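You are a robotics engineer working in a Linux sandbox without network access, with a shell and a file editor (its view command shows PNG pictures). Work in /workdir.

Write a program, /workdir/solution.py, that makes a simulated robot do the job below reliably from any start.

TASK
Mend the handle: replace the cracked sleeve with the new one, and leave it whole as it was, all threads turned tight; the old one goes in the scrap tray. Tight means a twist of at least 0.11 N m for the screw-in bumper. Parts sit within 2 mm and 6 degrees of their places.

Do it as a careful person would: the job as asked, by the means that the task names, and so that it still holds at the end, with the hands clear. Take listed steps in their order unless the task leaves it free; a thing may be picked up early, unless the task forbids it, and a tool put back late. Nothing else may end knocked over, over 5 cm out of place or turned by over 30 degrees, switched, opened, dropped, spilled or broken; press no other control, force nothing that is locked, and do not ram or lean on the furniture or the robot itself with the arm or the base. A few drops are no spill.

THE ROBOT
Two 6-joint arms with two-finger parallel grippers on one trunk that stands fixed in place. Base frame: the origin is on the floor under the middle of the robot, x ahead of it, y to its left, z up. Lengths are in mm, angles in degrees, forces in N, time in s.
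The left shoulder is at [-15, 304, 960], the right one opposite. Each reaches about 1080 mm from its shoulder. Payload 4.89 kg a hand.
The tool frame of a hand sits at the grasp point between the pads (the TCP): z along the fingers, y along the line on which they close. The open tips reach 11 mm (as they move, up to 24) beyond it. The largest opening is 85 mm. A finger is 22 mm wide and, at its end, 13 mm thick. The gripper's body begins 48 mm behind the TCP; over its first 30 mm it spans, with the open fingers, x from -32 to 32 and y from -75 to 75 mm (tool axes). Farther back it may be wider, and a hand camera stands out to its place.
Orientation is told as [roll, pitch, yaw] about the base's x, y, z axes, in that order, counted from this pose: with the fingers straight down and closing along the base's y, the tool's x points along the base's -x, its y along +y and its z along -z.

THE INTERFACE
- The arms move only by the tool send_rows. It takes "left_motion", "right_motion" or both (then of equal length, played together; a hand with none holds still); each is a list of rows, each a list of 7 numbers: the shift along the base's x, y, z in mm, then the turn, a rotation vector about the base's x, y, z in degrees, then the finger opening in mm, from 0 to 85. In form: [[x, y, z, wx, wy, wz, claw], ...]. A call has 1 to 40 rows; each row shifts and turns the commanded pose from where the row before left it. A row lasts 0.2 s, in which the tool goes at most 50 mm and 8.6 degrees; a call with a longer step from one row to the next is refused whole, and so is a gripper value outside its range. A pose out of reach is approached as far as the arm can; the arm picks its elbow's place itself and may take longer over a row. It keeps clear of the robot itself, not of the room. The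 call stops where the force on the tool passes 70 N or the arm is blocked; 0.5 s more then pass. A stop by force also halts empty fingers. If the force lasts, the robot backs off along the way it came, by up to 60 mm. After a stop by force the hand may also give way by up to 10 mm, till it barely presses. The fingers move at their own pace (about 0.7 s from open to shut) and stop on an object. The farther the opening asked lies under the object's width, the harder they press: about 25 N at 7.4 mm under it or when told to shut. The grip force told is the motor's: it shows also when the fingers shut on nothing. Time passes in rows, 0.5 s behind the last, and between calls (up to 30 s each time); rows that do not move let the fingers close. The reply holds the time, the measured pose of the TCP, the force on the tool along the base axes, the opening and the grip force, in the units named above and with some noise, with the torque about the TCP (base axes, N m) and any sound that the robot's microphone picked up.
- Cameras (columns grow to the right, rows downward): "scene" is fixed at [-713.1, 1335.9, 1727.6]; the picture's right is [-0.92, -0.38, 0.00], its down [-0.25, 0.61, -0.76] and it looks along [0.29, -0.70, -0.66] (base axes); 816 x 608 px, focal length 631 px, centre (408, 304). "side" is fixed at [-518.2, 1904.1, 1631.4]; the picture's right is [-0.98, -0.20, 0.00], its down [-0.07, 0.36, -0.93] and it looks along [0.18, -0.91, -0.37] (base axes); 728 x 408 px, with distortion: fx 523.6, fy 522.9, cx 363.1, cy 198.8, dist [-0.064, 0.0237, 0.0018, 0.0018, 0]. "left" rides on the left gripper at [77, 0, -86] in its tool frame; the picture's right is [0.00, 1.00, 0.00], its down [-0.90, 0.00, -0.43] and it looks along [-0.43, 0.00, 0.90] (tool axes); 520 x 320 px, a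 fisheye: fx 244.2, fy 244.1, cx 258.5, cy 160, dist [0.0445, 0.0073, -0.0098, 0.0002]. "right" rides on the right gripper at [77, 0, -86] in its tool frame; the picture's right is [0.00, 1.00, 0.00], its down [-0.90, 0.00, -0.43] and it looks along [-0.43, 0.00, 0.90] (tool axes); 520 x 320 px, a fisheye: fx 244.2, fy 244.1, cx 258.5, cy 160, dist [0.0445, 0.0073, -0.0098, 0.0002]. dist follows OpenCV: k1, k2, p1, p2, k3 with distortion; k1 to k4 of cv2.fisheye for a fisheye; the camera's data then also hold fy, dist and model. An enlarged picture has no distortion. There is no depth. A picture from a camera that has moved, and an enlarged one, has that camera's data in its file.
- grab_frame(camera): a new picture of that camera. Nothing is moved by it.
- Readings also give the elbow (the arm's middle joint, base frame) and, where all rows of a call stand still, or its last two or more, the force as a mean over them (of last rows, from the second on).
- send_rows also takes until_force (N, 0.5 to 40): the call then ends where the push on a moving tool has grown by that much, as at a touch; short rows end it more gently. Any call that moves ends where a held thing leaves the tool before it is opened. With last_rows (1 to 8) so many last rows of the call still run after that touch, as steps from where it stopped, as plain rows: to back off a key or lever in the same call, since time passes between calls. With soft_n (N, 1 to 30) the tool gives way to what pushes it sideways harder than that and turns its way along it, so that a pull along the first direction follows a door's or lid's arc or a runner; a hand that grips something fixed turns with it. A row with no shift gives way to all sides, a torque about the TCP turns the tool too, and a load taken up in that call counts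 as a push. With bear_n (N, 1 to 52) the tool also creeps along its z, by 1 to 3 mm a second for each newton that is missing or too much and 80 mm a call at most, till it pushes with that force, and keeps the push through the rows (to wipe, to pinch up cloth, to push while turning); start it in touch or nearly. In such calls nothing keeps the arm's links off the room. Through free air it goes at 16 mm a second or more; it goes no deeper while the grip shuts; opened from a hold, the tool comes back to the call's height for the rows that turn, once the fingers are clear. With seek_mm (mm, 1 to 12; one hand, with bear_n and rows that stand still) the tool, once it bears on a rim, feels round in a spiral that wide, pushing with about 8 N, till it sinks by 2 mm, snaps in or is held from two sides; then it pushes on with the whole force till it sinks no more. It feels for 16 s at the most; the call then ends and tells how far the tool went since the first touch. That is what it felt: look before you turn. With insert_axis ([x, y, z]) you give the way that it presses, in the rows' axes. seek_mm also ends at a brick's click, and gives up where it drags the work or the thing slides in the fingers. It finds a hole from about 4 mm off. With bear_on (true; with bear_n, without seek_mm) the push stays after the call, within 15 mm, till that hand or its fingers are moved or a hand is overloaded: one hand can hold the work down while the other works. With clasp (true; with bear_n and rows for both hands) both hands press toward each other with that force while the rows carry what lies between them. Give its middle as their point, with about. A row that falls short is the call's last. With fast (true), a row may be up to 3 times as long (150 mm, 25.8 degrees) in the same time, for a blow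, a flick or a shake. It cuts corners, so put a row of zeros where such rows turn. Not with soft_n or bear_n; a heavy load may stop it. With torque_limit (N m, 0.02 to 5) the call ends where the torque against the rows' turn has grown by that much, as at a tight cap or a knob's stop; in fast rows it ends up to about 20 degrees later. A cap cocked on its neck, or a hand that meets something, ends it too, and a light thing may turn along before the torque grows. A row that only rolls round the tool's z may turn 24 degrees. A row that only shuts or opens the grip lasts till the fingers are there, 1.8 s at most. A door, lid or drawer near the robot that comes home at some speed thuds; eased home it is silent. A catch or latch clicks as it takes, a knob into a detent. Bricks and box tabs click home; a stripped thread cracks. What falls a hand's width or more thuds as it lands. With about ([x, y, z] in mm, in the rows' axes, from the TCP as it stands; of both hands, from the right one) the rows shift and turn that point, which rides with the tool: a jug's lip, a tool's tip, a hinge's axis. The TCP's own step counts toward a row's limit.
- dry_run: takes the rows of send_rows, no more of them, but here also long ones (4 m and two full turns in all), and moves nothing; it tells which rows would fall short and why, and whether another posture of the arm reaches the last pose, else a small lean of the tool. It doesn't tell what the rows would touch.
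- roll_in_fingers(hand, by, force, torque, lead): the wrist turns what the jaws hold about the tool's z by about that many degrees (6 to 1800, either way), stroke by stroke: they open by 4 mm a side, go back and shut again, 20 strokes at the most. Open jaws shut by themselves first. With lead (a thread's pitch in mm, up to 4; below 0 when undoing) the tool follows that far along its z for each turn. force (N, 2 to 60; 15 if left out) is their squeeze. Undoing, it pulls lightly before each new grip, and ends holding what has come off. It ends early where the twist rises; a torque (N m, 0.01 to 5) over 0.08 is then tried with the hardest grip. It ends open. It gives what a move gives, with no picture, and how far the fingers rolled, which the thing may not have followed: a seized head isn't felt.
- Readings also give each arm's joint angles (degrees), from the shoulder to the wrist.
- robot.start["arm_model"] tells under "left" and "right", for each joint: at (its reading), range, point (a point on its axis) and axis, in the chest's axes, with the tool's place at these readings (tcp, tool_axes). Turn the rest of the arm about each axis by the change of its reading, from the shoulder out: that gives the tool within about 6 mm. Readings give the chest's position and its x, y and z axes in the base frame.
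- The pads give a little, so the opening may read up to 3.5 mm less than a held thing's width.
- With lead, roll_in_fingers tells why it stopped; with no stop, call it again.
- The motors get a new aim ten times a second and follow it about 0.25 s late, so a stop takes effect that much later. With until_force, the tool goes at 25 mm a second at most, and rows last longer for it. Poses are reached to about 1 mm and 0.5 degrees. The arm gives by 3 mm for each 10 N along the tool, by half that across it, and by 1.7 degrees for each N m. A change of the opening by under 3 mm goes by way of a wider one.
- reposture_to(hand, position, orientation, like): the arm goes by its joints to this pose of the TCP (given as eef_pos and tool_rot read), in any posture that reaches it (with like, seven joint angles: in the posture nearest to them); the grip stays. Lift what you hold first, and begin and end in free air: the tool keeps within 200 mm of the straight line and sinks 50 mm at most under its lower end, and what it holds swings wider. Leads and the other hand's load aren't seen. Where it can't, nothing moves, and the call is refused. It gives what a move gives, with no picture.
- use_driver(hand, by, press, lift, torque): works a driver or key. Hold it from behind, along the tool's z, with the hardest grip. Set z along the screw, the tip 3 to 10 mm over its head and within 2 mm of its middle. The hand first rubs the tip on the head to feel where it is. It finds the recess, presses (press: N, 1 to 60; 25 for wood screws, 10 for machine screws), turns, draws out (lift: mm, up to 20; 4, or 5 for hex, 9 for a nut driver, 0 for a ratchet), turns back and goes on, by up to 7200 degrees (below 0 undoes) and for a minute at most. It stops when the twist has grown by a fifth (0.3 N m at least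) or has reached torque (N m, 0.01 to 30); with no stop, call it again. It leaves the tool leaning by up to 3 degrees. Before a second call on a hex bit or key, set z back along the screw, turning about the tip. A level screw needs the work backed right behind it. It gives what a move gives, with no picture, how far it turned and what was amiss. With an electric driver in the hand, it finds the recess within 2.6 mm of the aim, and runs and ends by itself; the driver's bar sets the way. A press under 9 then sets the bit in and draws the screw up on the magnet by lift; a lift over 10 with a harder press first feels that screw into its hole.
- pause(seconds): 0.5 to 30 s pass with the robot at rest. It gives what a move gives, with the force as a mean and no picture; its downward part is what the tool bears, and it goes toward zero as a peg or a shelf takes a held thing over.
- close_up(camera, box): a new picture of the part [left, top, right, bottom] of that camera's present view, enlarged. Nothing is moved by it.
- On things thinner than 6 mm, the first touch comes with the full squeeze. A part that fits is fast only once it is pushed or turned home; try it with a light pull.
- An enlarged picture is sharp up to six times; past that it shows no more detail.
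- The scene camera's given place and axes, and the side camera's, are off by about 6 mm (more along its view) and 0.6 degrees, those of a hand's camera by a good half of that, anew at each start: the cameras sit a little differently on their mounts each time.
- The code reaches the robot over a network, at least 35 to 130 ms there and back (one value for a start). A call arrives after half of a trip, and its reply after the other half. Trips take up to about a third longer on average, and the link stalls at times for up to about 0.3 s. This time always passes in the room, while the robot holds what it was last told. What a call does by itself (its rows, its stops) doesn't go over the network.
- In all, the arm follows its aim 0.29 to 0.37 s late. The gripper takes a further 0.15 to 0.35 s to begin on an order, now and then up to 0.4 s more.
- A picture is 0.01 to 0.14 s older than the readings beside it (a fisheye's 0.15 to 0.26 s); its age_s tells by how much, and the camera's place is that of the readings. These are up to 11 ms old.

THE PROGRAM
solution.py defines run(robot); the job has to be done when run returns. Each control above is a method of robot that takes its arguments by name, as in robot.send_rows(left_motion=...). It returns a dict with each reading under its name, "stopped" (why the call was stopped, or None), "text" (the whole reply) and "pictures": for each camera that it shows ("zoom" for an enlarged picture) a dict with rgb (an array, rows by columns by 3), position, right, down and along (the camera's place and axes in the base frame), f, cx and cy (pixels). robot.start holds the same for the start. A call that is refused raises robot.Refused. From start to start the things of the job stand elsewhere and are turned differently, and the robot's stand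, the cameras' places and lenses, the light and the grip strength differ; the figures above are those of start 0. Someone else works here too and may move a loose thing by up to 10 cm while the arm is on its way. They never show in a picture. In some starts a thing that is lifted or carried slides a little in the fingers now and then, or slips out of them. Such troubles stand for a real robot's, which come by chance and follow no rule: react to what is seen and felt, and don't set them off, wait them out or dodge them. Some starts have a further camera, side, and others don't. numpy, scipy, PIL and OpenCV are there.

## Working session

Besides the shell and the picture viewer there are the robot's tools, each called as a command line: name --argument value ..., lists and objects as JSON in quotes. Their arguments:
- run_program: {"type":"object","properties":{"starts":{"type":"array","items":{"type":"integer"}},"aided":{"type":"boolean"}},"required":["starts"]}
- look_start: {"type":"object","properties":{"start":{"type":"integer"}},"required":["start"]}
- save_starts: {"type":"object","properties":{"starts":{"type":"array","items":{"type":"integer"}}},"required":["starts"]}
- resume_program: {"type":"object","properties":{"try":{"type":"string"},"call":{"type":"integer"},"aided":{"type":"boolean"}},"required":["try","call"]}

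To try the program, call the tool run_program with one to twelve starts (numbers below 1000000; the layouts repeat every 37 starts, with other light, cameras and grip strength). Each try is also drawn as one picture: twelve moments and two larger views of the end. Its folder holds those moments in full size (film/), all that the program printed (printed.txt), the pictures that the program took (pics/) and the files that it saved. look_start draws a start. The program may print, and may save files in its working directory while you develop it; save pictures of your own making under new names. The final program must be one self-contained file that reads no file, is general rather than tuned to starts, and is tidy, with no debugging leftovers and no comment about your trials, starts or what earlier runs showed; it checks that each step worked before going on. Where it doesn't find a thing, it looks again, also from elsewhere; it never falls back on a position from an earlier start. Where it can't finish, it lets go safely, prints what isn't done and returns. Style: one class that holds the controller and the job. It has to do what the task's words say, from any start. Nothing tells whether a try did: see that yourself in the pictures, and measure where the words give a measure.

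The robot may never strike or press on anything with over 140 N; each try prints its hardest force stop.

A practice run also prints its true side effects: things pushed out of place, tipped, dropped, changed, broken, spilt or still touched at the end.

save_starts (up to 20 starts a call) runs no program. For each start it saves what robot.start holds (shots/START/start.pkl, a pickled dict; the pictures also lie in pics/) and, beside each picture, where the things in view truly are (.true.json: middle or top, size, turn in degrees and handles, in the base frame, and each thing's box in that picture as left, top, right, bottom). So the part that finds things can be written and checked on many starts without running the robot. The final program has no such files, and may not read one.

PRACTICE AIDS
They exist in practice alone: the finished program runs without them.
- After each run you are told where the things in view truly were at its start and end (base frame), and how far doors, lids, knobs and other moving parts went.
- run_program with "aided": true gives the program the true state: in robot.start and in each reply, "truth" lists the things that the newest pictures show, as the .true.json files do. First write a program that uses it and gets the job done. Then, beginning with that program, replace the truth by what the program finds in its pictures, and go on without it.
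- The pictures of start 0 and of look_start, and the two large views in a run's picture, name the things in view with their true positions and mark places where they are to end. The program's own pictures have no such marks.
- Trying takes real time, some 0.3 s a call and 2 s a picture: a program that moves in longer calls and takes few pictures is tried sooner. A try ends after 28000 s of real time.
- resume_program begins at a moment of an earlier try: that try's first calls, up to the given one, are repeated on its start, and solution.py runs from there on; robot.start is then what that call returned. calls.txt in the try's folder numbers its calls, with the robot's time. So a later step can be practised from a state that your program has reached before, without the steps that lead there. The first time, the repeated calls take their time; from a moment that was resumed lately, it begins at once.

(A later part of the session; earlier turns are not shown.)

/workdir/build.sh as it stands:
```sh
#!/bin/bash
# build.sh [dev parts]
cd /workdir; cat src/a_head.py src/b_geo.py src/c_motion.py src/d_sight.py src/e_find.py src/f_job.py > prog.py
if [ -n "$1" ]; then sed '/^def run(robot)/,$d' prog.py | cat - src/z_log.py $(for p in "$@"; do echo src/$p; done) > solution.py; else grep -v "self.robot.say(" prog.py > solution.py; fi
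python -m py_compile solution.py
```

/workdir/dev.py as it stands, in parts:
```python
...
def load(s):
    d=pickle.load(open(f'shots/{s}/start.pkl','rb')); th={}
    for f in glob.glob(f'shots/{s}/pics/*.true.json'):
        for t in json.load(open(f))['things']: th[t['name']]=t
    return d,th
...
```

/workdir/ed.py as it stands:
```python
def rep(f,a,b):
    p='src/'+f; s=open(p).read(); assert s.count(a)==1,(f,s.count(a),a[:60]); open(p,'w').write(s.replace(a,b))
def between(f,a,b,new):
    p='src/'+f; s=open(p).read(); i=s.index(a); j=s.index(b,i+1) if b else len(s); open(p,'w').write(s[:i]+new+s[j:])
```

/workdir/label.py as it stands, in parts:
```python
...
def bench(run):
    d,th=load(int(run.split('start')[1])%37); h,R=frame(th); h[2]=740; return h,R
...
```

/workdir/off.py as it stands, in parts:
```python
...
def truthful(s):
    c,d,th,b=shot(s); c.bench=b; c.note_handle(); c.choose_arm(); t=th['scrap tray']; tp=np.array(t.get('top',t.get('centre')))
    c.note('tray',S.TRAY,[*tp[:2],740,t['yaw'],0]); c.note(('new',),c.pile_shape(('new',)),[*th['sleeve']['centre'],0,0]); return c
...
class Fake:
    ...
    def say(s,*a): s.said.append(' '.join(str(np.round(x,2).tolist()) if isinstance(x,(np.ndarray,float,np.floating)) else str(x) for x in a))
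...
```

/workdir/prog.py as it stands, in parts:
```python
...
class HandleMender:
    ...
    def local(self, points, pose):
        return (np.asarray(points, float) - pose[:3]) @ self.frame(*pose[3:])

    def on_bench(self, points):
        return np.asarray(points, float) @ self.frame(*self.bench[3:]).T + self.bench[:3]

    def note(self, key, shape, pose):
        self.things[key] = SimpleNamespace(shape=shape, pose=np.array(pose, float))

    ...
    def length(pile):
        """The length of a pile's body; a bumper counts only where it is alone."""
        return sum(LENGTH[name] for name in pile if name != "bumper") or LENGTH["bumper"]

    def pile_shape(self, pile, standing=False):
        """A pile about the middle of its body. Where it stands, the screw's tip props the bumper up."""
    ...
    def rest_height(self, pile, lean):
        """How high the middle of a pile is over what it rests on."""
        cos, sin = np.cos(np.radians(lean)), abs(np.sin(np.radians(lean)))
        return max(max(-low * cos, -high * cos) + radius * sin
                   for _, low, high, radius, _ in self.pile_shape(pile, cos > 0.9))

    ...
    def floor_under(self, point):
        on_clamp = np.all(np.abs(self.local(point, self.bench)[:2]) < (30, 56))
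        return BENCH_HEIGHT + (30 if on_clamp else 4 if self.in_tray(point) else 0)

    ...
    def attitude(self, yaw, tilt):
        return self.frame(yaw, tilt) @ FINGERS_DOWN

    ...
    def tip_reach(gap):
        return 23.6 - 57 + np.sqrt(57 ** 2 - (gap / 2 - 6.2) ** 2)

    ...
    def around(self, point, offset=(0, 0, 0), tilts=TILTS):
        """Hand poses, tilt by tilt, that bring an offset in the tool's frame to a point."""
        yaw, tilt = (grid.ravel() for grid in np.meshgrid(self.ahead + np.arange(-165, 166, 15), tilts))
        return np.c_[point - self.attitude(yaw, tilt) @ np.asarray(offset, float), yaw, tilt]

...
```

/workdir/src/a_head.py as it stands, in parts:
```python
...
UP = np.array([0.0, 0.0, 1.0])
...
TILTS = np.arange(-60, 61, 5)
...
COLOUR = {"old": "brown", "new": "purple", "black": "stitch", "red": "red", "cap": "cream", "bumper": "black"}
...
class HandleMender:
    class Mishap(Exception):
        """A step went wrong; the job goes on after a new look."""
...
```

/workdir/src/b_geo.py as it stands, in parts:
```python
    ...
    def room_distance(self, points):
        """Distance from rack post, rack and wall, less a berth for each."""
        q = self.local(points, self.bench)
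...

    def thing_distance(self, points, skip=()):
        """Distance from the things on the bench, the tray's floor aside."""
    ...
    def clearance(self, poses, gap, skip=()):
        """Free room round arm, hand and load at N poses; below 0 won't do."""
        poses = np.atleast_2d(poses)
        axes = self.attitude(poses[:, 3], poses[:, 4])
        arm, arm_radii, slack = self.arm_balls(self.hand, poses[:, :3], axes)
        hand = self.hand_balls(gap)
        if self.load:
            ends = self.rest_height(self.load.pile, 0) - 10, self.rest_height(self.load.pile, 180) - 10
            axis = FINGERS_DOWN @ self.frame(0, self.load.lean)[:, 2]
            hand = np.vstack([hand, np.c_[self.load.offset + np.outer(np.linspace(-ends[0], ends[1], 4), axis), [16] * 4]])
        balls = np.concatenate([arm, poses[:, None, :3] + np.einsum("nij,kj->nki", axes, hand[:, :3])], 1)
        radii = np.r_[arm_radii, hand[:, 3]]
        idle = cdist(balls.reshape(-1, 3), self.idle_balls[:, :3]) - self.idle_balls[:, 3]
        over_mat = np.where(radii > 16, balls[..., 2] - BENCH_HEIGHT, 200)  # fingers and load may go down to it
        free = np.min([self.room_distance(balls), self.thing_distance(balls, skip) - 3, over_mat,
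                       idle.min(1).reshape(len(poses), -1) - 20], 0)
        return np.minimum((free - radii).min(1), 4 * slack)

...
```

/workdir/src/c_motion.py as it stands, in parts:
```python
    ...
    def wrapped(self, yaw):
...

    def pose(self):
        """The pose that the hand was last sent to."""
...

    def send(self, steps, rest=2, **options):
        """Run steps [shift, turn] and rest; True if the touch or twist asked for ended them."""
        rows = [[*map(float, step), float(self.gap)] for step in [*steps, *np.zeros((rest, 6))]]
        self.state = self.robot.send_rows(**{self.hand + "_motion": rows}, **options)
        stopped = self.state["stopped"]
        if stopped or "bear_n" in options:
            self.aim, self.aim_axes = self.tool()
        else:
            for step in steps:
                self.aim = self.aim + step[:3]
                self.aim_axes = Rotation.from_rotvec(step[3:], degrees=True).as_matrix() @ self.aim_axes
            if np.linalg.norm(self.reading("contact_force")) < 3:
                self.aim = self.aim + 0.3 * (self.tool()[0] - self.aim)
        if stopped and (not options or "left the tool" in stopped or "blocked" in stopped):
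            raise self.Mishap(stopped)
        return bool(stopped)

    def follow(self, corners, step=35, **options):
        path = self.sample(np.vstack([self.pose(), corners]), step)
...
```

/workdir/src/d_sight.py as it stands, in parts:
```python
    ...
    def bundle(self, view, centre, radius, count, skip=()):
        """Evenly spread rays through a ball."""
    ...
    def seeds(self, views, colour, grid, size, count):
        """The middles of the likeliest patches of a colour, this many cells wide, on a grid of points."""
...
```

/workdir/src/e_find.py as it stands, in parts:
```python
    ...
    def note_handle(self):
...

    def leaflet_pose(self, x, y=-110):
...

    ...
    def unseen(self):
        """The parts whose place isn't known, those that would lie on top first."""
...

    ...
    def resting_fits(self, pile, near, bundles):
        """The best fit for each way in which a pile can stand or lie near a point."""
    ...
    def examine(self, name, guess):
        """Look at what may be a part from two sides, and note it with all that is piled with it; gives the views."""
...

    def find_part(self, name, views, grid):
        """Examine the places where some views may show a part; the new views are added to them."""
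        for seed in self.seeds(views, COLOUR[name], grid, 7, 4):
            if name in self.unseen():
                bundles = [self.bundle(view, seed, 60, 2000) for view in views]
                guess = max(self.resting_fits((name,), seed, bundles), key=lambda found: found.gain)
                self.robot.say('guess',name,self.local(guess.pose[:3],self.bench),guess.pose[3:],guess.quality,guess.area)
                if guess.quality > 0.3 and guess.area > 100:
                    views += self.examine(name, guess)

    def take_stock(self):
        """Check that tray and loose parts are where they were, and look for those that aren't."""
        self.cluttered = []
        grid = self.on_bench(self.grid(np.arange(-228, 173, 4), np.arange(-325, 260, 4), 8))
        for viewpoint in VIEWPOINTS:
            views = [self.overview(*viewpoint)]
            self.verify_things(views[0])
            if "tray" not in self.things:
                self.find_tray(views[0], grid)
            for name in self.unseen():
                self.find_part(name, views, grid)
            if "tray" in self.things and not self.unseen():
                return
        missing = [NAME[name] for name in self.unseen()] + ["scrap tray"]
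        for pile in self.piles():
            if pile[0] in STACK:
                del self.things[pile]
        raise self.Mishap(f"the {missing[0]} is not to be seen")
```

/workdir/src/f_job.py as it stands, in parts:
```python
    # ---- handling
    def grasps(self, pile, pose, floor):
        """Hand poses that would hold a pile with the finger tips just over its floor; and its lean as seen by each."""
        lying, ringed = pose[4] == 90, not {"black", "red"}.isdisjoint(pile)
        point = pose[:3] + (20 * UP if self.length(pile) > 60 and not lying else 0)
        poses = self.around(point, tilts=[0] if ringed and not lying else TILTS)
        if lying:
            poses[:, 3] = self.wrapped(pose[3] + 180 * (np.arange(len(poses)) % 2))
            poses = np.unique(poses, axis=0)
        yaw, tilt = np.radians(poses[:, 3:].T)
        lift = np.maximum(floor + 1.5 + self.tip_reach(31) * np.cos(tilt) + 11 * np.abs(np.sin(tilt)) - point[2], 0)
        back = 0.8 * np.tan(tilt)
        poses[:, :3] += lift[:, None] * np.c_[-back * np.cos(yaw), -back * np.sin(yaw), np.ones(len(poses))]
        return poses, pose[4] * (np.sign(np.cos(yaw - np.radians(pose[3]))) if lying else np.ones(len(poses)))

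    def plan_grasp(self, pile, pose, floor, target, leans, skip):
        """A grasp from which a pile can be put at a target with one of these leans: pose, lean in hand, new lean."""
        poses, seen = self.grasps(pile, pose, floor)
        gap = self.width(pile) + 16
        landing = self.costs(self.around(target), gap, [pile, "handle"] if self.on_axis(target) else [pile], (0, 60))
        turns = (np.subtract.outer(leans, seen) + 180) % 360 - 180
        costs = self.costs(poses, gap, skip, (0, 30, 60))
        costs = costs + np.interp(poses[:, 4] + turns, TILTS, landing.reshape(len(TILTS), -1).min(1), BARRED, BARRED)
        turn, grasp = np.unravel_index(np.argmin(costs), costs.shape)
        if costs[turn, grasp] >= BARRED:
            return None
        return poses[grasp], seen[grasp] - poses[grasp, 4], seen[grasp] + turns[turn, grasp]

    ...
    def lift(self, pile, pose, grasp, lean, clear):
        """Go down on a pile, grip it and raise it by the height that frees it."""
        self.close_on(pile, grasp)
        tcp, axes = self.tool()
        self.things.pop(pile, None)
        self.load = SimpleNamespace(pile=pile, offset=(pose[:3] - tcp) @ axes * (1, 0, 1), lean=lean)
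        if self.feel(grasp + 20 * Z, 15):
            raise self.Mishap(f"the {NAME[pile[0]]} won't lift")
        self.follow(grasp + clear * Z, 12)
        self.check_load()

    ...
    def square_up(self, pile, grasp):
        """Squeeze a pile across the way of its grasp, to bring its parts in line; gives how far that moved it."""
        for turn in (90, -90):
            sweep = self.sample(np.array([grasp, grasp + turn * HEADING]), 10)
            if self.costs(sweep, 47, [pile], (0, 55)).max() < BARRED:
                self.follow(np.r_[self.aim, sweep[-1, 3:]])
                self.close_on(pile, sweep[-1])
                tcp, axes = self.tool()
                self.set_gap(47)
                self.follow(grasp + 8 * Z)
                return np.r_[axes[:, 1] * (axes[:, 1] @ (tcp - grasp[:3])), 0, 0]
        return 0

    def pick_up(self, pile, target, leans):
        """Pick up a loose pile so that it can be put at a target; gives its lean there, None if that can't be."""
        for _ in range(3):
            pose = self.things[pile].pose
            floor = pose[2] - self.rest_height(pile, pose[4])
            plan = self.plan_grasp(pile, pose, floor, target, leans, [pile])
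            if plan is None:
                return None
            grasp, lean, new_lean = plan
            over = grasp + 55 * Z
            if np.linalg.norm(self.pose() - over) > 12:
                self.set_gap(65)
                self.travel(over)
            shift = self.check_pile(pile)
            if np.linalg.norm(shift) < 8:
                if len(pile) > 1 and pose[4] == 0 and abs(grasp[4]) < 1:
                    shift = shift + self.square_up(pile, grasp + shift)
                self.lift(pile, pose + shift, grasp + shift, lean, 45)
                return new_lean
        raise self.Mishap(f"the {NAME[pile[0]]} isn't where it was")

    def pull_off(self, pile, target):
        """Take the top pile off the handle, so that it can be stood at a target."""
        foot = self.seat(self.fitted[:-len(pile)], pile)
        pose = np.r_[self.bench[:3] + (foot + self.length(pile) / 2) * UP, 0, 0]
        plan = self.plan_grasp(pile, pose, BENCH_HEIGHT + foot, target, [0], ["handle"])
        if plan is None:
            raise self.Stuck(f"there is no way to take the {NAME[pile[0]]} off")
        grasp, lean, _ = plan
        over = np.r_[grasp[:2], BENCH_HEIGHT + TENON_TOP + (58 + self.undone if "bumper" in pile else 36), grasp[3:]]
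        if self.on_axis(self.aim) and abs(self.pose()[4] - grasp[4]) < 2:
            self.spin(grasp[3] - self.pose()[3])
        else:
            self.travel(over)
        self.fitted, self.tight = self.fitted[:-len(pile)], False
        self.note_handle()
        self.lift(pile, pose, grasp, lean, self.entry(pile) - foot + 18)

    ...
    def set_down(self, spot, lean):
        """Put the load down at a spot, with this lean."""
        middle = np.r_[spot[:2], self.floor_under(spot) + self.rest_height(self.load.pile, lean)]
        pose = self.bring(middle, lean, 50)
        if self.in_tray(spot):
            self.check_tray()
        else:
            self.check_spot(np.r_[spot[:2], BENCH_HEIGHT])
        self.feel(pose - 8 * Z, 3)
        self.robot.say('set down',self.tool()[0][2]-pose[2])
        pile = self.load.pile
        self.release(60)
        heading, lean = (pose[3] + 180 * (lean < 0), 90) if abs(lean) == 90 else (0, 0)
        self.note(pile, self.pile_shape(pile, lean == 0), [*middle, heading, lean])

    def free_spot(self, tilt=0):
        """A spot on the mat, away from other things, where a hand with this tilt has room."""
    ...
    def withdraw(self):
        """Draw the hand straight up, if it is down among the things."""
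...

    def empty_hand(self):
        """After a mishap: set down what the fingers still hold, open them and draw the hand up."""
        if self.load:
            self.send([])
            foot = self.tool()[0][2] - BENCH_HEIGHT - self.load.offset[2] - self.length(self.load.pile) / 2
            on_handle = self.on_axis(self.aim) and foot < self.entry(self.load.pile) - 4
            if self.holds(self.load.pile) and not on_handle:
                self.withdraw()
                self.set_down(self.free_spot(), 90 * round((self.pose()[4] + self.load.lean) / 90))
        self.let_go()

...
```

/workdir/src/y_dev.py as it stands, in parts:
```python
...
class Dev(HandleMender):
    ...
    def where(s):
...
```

```bash
cd /workdir && python showlog.py 020_start23 . krcb 412-431 | cut -c1-260; python showlog.py 020_start23 . krcb 455-487 | cut -c1-230 | grep -v "grab\|clos"
```

```text
412 examine clos box=[177, 67, 341, 231] |k 637,-334,743 |r 637,-334,748 |c 642,-334,762 |b 642,-334,766 t7 y84
  # 412 examine cap ('black', 'red', 'cap', 'bumper') [-91.49, 25.0, 17.5] [0.0, 0.0] 0.73 3282.08 [(2244, 2, 0), (2401, 3, 0), (2403, 4, 0)]
413 pick_up [2,0,0,0,0,0,0,65] t829 p 614.1,-343.6,837.6 y23 F -0.6,0,-0.3 T0.02 g65/0.1 |k 637,-334,743 |r 637,-334,748 |c 642,-334,762 |b 642,-334,766 t7 y84
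414 pick_up [7,28.08,9.67,-18.01,-2.98,19.56,-29.99,65] t831 p 641.5,-334.5,819.6 y-6 F 0.6,0.3,-0.5 T-0.01 g65/0.1 |k 637,-334,743 |r 637,-334,748 |c 642,-334,762 |b 642,-334,766 t7 y84
415 pick_up clos box=[181, 88, 339, 246] |k 637,-334,743 |r 637,-334,748 |c 642,-334,762 |b 642,-334,766 t7 y84
  # 415 hover ('black', 'red', 'cap', 'bumper') 0.89 1356.38 [2.5, 1.0, 0.0] [-6.34, -0.0]
416 lift [2,0,0,0,0,0,0,47] t832 p 641.5,-334.5,819.7 y-6 F 0.2,0.5,1.4 T0.03 g47.3/0.1 |k 637,-334,743 |r 637,-334,748 |c 642,-334,762 |b 642,-334,766 t7 y84
417 lift [20,2.79,1.18,-52.16,0,-0,0,47] until_force=8 t837 p 645.2,-332.1,766.3 y-6 F 0,-0.1,0.1 T-0.02 g47.3/0 |k 637,-334,743 |r 637,-334,748 |c 642,-334,762 |b 642,-334,766 t7 y84
418 lift [3,-0.19,-0.31,-2.69,0,-0,-0,47] t838 p 647.1,-333.2,763.9 y-6 F 0,0.2,-0.7 T0 g47.3/0 |k 637,-334,743 |r 637,-334,748 |c 642,-334,762 |b 642,-334,766 t7 y84
419 lift [3,-0.76,0.02,0.13,-0,0,-0,47] t840 p 644.4,-332.5,763.2 y-6 F -0.4,1,0.2 T-0.01 g47.3/0.1 |k 637,-334,743 |r 637,-334,748 |c 642,-334,762 |b 642,-334,766 t7 y84
420 lift [3,0.05,-0.19,0.34,0,0,-0,47] t841 p 643.5,-332,764.4 y-6 F 0.3,-0.8,-0.2 T0 g47.3/0 |k 637,-334,743 |r 637,-334,748 |c 642,-334,762 |b 642,-334,766 t7 y84
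421 lift [3,0.32,-0.34,-0.02,0,0,-0,47] t842 p 643.5,-332,764.3 y-6 F 0.9,0.2,-0.8 T-0.02 g47.3/0.1 |k 637,-334,743 |r 637,-334,748 |c 642,-334,762 |b 642,-334,766 t7 y84
422 lift [3,0.32,-0.34,0.01,0,0,-0,47] t844 p 645.7,-334.2,765 y-6 F -0.5,-0.7,-0.2 T-0.04 g47.3/0.1 |k 637,-334,743 |r 637,-334,748 |c 642,-334,762 |b 642,-334,766 t7 y84
423 lift [3,-0.34,0.32,-0.2,0,0,-0,47] t845 p 645.6,-333.1,765 y-6 F -0.7,0.7,-0.2 T-0.02 g47.3/0 |k 637,-334,743 |r 637,-334,748 |c 642,-334,762 |b 642,-334,766 t7 y84
424 lift [2,0,0,0,0,0,0,22] t847 p 645.8,-333.1,763.9 y-6 F -0.8,0.5,0.5 T0 g31/29.2 |k 637,-332,743 |r 637,-332,748 |c 642,-332,763 |b 641,-333,766 t2 y84
425 lift [9,-0.58,-0.02,19.99,-0,0,-0,22] until_force=15 t849 p 643.2,-333.2,784.1 y-6 F -0.9,0.2,-0.4 T0.02 g31/29.1 |k 636,-332,763 |r 636,-332,768 |c 641,-333,783 |b 641,-333,785 y84
426 lift [5,0.41,0.02,25.07,0,0,-0,22] t851 p 645,-333.7,809.7 y-6 F 0.5,0.5,-0.7 T-0.01 g31/29.4 |k 637,-333,789 |r 637,-333,794 |c 642,-333,809 |b 641,-333,811 y84
  # 426 ERR load black [-1.85, -0.39, 0.7] tilt 0
427 put_on [9,89.92,-26.45,115.46,0,-0,-0,22] t854 p 734.7,-359.9,926.5 y-6 F -0.6,0.1,-0.1 T0.01 g31/29.8 |k 727,-359,905 |r 727,-359,910 |c 732,-359,925 |b 731,-360,927 y84
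  # 427 ERR load black [-1.57, -0.63, -0.1] tilt 0
428 put_on [4,-0.02,0.04,-10.48,0,-0,-0,22] t855 p 733.8,-359.2,914.8 y-6 F 0.7,-0.1,-1.1 T0 g30.3/29.4 |k 727,-359,894 |r 727,-359,899 |c 732,-359,914 |b 731,-360,916 y84
429 put_on [17,0.25,-0.17,-44.97,-0,-0,-0,22] until_force=6 t857 p 734.8,-360.1,900.9 y-6 F -0.3,0,0.5 T0.01 g30.3/29.3 STOP  7 : the force on the tool ;  |k 727,-359,881 |r 727,-359,886 |c 732,-360,900 |b 732,-360,903 y84
  # 429 put on black 27.0
430 put_on [5,0,0,0,0,0,0,22] bear_n=10 seek_mm=4 insert_axis=[0, 0, -1] t874 p 731.5,-360.5,902.1 y-5 F 0.8,1.2,8.3 T0.03 g30.3/29.1 ['the right tool went since the first touch: [-2.6, -0.3, 0.0]'] |k 724,-360,881 t1 |r 724,-360,886 t1 |c 729,-360,900 |b 730,
431 put_on [13,0,0,-32.2,0.2,-0.02,0,22] until_force=8 t876 p 731.4,-360.6,902.1 y-6 F 0.2,-0.5,0.8 T0.02 g30.3/29.4 STOP  3 : the force on the tool ;  |k 724,-360,881 |r 724,-360,886 |c 729,-360,900 |b 729,-360,904 t4 y147
  # 431 sought [-3.23, -0.84, 28.2]
  # 431 ERR load black [-1.26, -0.37, -0.69] tilt 0
455 empty_hand [2,0,0,0,0,0,0,22] t938 p 741.7,-358.5,915.1 y-6 F -0.4,-0.8,-0.6 T0.01 g30.3/28.9 |k 734,-358,894 t1 |r 734,-358,899 t1 |c 738,-359,914 t2 |b 738,-359,916 t2 y161
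456 set_down [10,-127.48,-39.16,-101.12,-0,-0,-0,22] t941 p 614.4,-398.5,813.5 y-6 F -0.1,-0.3,-0.4 T-0.01 g30.1/28.4 ['heard: thud'] |k 679,-379,743 |r 606,-397,795 t3 |c 611,-398,809 t3 |b 611,-398,811 t3 y157
  # 456 ERR load black [-2.28, -0.04, -3.08] tilt 0
  # 457 spot [25.93] [2350.63]
458 set_down [22,0.01,-0.19,-57.88,-0,-0,0,22] until_force=3 t945 p 613.8,-398,764.7 y-6 F 0.7,-0.1,0.3 T0.01 g30.1/28.7 STOP  19 : the force on the tool ;  |k 679,-379,743 |r 607,-397,746 t3 |c 612,-398,760 t3 |b 611,-398,766 t2 
  # 458 set down 0.8
459 set_down [2,0,0,0,0,0,0,47] t947 p 613.8,-397.9,764.7 y-6 F 0.1,-0.2,0.7 T-0.04 g47.2/0.1 |k 679,-379,743 |r 606,-397,742 |c 611,-397,756 |b 611,-397,766 y157
460 set_down [6,0,0,60,-0.5,0.05,-0,47] t949 p 613,-398.5,823.2 y-6 F -0.4,0.1,-0.2 T-0.02 g47.2/0 |k 679,-379,743 |r 606,-397,742 |c 611,-397,756 |b 611,-397,766 y157
461 empty_hand [4,0,0,30,-0,-0,0,47] t950 p 615.1,-397.7,852.9 y-6 F -0.4,-0.6,0.8 T0.03 g47.2/0 |k 679,-379,743 |r 606,-397,742 |c 611,-397,756 |b 611,-397,766 y157
462 inspect_handle [2,0,0,0,0,0,0,85] t952 p 615.1,-397.7,852.9 y-6 F -0.7,0.1,-0.5 T0.03 g85.4/0.1 |k 679,-379,743 |r 606,-397,742 |c 611,-397,756 |b 611,-397,766 y157
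463 inspect_handle [9,101.14,60.72,81.37,-9.26,-16.84,-45.03,85] t954 p 715.4,-337,935.5 y-52 F -0.5,0,-0.1 T-0.01 g85.4/0.1 |k 679,-379,743 |r 606,-397,742 |c 611,-397,756 |b 611,-397,766 y157
  # 464 inspect ('new',) 0 0.84 [0.25, -0.25]
465 take_stock [9,-36.21,-58.21,74.9,9.41,17.09,44.99,85] t957 p 677.3,-395.2,1008.5 y-6 F 0.6,-0.6,-0.3 T0.02 g85.4/0.1 |k 679,-379,743 |r 606,-397,742 |c 611,-397,756 |b 611,-397,766 y157
  # 466 verify tray 0.92 11393.85 [1.0, -1.0]
  # 466 verify ('old',) 0.65 1615.88 [0.0, -3.0]
  # 466 verify ('black', 'red', 'cap', 'bumper') 0.78 820.66 [-4.0, 1.0]
467 pick_up [2,0,0,0,0,0,0,65] t959 p 677.4,-395.2,1008.4 y-6 F 0.2,1.3,0.5 T-0.01 g65.3/0.1 |k 679,-379,743 |r 606,-397,742 |c 611,-397,756 |b 611,-397,766 y157
468 pick_up [8,-65.06,-3.73,-189.87,-0,0,-0,65] t961 p 612.9,-399.6,820.2 y-6 F 0.4,0.3,0.1 T-0.01 g65.3/0.2 |k 679,-379,743 |r 606,-397,742 |c 611,-397,756 |b 611,-397,766 y157
  # 469 hover ('black', 'red', 'cap', 'bumper') 0.86 1359.52 [-2.0, 2.25, 0.0] [-6.34, 0.0]
470 pick_up [14,0,0,0,-0,-0,90,65] t965 p 614.9,-398.9,820.1 y84 F 0.2,0.5,0.5 T0.01 g65.3/0 |k 679,-379,743 |r 606,-397,742 |c 611,-397,756 |b 611,-397,766 y157
471 pick_up [2,0,0,0,0,0,0,47] t967 p 614.9,-398.9,820.1 y84 F -0.9,0,0.1 T-0.07 g47.1/0 |k 679,-379,743 |r 606,-397,742 |c 611,-397,756 |b 611,-397,766 y157
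472 pick_up [20,-2.81,2.29,-52.52,-0,-0,-0,47] until_force=8 t971 p 610.9,-397.3,767.5 y84 F -0.6,0.2,-0.4 T-0.02 g47.1/0 |k 679,-379,743 |r 606,-397,742 |c 611,-397,756 |b 611,-397,766 y157
473 pick_up [3,0.1,0.17,-3.05,0,0,-0,47] t973 p 611.9,-396.6,764.6 y84 F -0.2,-0.3,0.3 T-0.02 g47.1/0 |k 679,-379,743 |r 606,-397,742 |c 611,-397,756 |b 611,-397,766 y157
474 pick_up [2,0,0,0,0,0,0,22] t975 p 610.5,-397.5,766.8 y83 F -0.9,-1.2,4.8 T-0.01 g29.8/29.4 |k 679,-379,743 |r 610,-397,742 |c 610,-397,757 |b 610,-397,766 y156
475 pick_up [2,0,0,0,0,0,0,47] t977 p 610.4,-397.5,766.9 y83 F 0.1,-0.6,0.1 T-0.02 g47.6/0.1 |k 679,-379,743 |r 610,-397,742 |c 610,-397,756 |b 610,-397,766 y156
476 pick_up [14,0.11,0.19,7.18,0,0,-90,47] t980 p 610.7,-396.6,774.2 y-6 F 0.9,0,-0.7 T0.01 g47.6/0.1 |k 679,-379,743 |r 610,-397,742 |c 610,-397,756 |b 610,-397,766 y156
477 lift [2,0,0,0,0,0,0,47] t981 p 610.8,-396.6,774.2 y-6 F -0.1,0.7,-0.3 T0.01 g47.6/0.1 |k 679,-379,743 |r 610,-397,742 |c 610,-397,756 |b 610,-397,766 y156
478 lift [4,-0.38,-0,-5.95,0,-0,0,47] until_force=8 t983 p 611.1,-395.8,766.2 y-6 F 0.5,-0.8,0 T0.01 g47.6/0 |k 679,-379,743 |r 610,-397,742 |c 610,-397,756 |b 610,-397,766 y156
479 lift [3,-0.15,-0.26,-2.66,0,-0,0,47] t984 p 608,-396.4,762.9 y-6 F 0.1,-1.1,-0.3 T0.02 g47.6/0 |k 679,-379,743 |r 610,-397,742 |c 610,-397,756 |b 610,-397,766 y156
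480 lift [3,0.78,-0.08,0.43,-0,0,-0,47] t985 p 610.4,-396.6,763.4 y-6 F 0,-0.6,-1.1 T-0.01 g47.6/0.1 |k 679,-379,743 |r 610,-397,742 |c 610,-397,756 |b 610,-397,766 y156
481 lift [3,0.06,-0.02,0.28,-0,0,-0,47] t987 p 610.3,-396.6,763.4 y-6 F 0.5,0.7,-0.2 T0.01 g47.6/0 |k 679,-379,743 |r 610,-397,742 |c 610,-397,756 |b 610,-397,766 y156
482 lift [3,0.09,-0.02,0.28,-0,0,-0,47] t988 p 610.3,-396.6,763.4 y-6 F 0.3,-0.7,0.4 T-0.01 g47.6/0 |k 679,-379,743 |r 610,-397,742 |c 610,-397,756 |b 610,-397,766 y156
483 lift [3,0.09,-0.02,0.28,-0,0,-0,47] t989 p 610.1,-396.6,765 y-6 F -0.6,1,-0.3 T-0.01 g47.6/0.1 |k 679,-379,743 |r 610,-397,742 |c 610,-397,756 |b 610,-397,766 y156
484 lift [2,0,0,0,0,0,0,22] t991 p 611.7,-396.7,765.4 y-6 F -0.4,-1,2.2 T-0.02 g30/29.2 |k 679,-379,743 |r 610,-397,742 |c 610,-397,757 |b 610,-397,766 y156
485 lift [9,-0.22,-0.01,19.54,0,0,-0,22] until_force=15 t994 p 610.2,-396.9,783.6 y-6 F -0.3,0.2,-0.1 T0.02 g30/29.2 |k 679,-379,743 |r 610,-397,742 |c 610,-397,775 |b 610,-398,777 y156
486 lift [5,0.12,0.07,25.22,0,0,0,22] t996 p 610.5,-398,809.8 y-6 F 0.2,0.1,-0.8 T0 g30/29 |k 679,-379,743 |r 610,-397,742 |c 610,-398,801 |b 610,-399,803 y156
  # 486 ERR load black [0.61, 0.03, -5.9] tilt 0
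487 put_on [9,123.93,37.33,116.93,-0,-0,0,22] t998 p 735.7,-358.7,926.2 y-6 F 0.1,0.7,-0.4 T0.01 g30/29.7 |k 679,-379,743 |r 610,-397,742 |c 734,-359,904 t1 |b 734,-359,906 t1 y160
  # 487 ERR load black [-0.58, 0.44, -19.3] tilt 0
```

```bash
cd /workdir && python - <<'E'
import json,glob,collections
C=collections.Counter()
for d in sorted(glob.glob('runs/01[89]*')+glob.glob('runs/020*')):
    for l in map(json.loads,open(d+'/log.jsonl')):
        if 'extra' in l and any('heard' in e for e in l['extra']):
            C[(d[5:8],l['tag'],str(l.get('heard')),bool(l['stopped']))]+=1
for k,v in sorted(C.items()): print(k,v)
E
```

```text
('018', 'put_on', 'thud', False) 1
('019', 'set_down', 'thud, thud, thud, thud', False) 1
('020', 'put_on', 'thud', False) 4
('020', 'put_on', 'thud, thud, thud', False) 1
('020', 'set_down', 'thud', False) 4
('020', 'set_down', 'thud', True) 1
('020', 'set_down', 'thud, thud', True) 1
```

```bash
cd /workdir && python - <<'E'
from ed import *
between('f_job.py','    def grasps(','    def plan_grasp(','''    def grasps(self, pile, pose, floor):
        """Hand poses that would hold a pile with the finger tips down at a floor; and its lean as seen by each."""
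        lying = pose[4] == 90
        thin = pile[0] in ("black", "red") and not lying
        point = pose[:3] + (20 * UP if self.length(pile) > 60 and not lying else 0)
        poses = self.around(point, tilts=[-30, -15, 0, 15, 30] if thin else TILTS)
        if lying:
            poses[:, 3] = self.wrapped(pose[3] + 180 * (np.arange(len(poses)) % 2))
            poses = np.unique(poses, axis=0)
        yaw, tilt = np.radians(poses[:, 3:].T)
        aside = 6 * np.sign(tilt) * thin  # only the lower corner of a tilted finger gets at a ring
        room = point[2] - floor - (11 - np.abs(aside)) * np.abs(np.sin(tilt))
        offsets = np.c_[aside, 0 * aside, np.maximum(self.tip_reach(31) - room / np.cos(tilt), 0)]
        poses[:, :3] -= np.einsum("nij,nj->ni", self.attitude(poses[:, 3], poses[:, 4]), offsets)
        return poses, pose[4] * (np.sign(np.cos(yaw - np.radians(pose[3]))) if lying else np.ones(len(poses)))

''')
rep('f_job.py','floor = pose[2] - self.rest_height(pile, pose[4])\n','floor = pose[2] - self.rest_height(pile, pose[4]) + (0.3 if "red" in pile[:2] or "black" in pile else 1.5)\n')
rep('f_job.py','BENCH_HEIGHT + foot, target','BENCH_HEIGHT + foot + 1.5, target')
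rep('f_job.py','for turn in (90, -90):','for turn in (90, -90, 65, -65, 45, -45):')
rep('f_job.py','''            if np.linalg.norm(shift) < 8:
''','''            if np.linalg.norm(shift) < 8:
                del self.things[pile]
''')
rep('f_job.py','''        self.things.pop(pile, None)
''','')
rep('f_job.py','''                self.withdraw()
                self.set_down(self.free_spot(), 90 * round((self.pose()[4] + self.load.lean) / 90))
''','''                pile = self.load.pile
                self.withdraw()
                self.set_down(self.free_spot(), 90 * round((self.pose()[4] + self.load.lean) / 90))
                del self.things[pile]
''')
rep('c_motion.py','''            raise self.Mishap(stopped)
''','''            raise self.Mishap(stopped)
        if self.load and "thud" in str(self.state.get("heard")):
            raise self.Mishap("something fell")
''')
between('e_find.py','    def find_part(','    def take_stock(','''    def find_part(self, name, views, grid):
        """Examine the places where some views may show a part, the likeliest first; the new views are added."""
        guesses = []
        for seed in self.seeds(views, COLOUR[name], grid, 7, 4):
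            bundles = [self.bundle(view, seed, 60, 2000) for view in views]
            guesses.append(max(self.resting_fits((name,), seed, bundles), key=lambda found: found.gain))
        for guess in sorted(guesses, key=lambda guess: -guess.gain):
            self.robot.say('guess',name,self.local(guess.pose[:3],self.bench),guess.pose[3:],guess.quality,guess.area)
            if name in self.unseen() and guess.quality > 0.3 and guess.area > 100:
                views += self.examine(name, guess)

''')
rep('e_find.py','np.arange(-228, 173, 4)','np.arange(-228, 233, 4)')
rep('e_find.py','''            for name in self.unseen():
                self.find_part(name, views, grid)''','''            for name in self.unseen():
                if name in self.unseen():
                    self.find_part(name, views, grid)''')
E
./build.sh y_dev.py; cat > t19.py <<'E'
from off import *
for s in (0,17,23,5):
    c=truthful(s); c.note('leaflet',S.LEAFLET,c.leaflet_pose(120)); c.fitted=('new',); c.note_handle(); del c.things['new',]
    row=[]
    for xy in ((-54,-20),(0,40),(0,-40),(0,72),(48,0),(-92,25),(20,-75)):
        p=c.on_bench([*xy,0]); fl=c.floor_under(p); pile=('red',); pose=np.r_[p[:2],fl+2,0,0]
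        c.note(pile,c.pile_shape(pile),pose)
        pl=c.plan_grasp(pile,pose,fl+0.3,c.bench[:3]+134*S.UP,[0],[pile])
        row.append((xy,None if pl is None else (int(pl[0][3]-c.bench[3]),int(pl[0][4]),round(pl[0][2]-fl,1))))
    print(s,row)
E
python t19.py
```

```text
0 [((-54, -20), (-1, 30, np.float64(25.6))), ((0, 40), (58, -15, np.float64(25.2))), ((0, -40), None), ((0, 72), (-91, 0, np.float64(23.1))), ((48, 0), (-1, -30, np.float64(25.6))), ((-92, 25), (-1, 0, np.float64(23.1))), ((20, -75), None)]
17 [((-54, -20), None), ((0, 40), (-67, 15, np.float64(25.2))), ((0, -40), (-67, -15, np.float64(25.2))), ((0, 72), None), ((48, 0), None), ((-92, 25), (-37, 0, np.float64(23.1))), ((20, -75), (97, 0, np.float64(23.1)))]
23 [((-54, -20), None), ((0, 40), (-65, 15, np.float64(25.2))), ((0, -40), (-65, -15, np.float64(25.2))), ((0, 72), None), ((48, 0), (-5, -30, np.float64(25.6))), ((-92, 25), (-5, 0, np.float64(23.1))), ((20, -75), None)]
5 [((-54, -20), (4, 30, np.float64(25.6))), ((0, 40), (-55, 15, np.float64(25.2))), ((0, -40), (-55, -15, np.float64(25.2))), ((0, 72), None), ((48, 0), (4, -30, np.float64(25.6))), ((-92, 25), (-40, 0, np.float64(23.1))), ((20, -75), (109, 0, np.float64(23.1)))]
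```

```bash
cd /workdir && python - <<'E'
from ed import *
rep('b_geo.py','''        free = np.min([self.room_distance(balls), self.thing_distance(balls, skip) - 3, over_mat,''','''        berth = np.where(radii > 7, 3, -1)
        free = np.min([self.room_distance(balls), self.thing_distance(balls, skip) - berth, over_mat,''')
rep('f_job.py','tilts=[-30, -15, 0, 15, 30] if thin','tilts=[-35, -25, -15, 0, 15, 25, 35] if thin')
E
./build.sh y_dev.py; python t19.py | sed 's/np.float64//g'
```

```text
0 [((-54, -20), (-1, 15, (25.2))), ((0, 40), (58, -15, (25.2))), ((0, -40), None), ((0, 72), (-91, 0, (23.1))), ((48, 0), None), ((-92, 25), (-1, 0, (23.1))), ((20, -75), None)]
17 [((-54, -20), (7, 25, (25.6))), ((0, 40), (-67, 15, (25.2))), ((0, -40), (-67, -15, (25.2))), ((0, 72), (-82, 0, (23.1))), ((48, 0), None), ((-92, 25), (-37, 0, (23.1))), ((20, -75), (97, 0, (23.1)))]
23 [((-54, -20), (-5, 25, (25.6))), ((0, 40), (-65, 15, (25.2))), ((0, -40), (-65, -15, (25.2))), ((0, 72), (-95, 0, (23.1))), ((48, 0), None), ((-92, 25), (-5, 0, (23.1))), ((20, -75), (84, 0, (23.1)))]
5 [((-54, -20), (4, 15, (25.2))), ((0, 40), (-55, 15, (25.2))), ((0, -40), (-55, -15, (25.2))), ((0, 72), (-85, 0, (23.1))), ((48, 0), None), ((-92, 25), (-40, 0, (23.1))), ((20, -75), (109, 0, (23.1)))]
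```

```bash
cd /workdir && python - <<'E'
from ed import *
rep('f_job.py','tilts=[-35, -25, -15, 0, 15, 25, 35] if thin','tilts=[0, *range(15, 36, 5), *range(-35, -14, 5)] if thin')
E
./build.sh y_dev.py; echo built
```

```text
built
```

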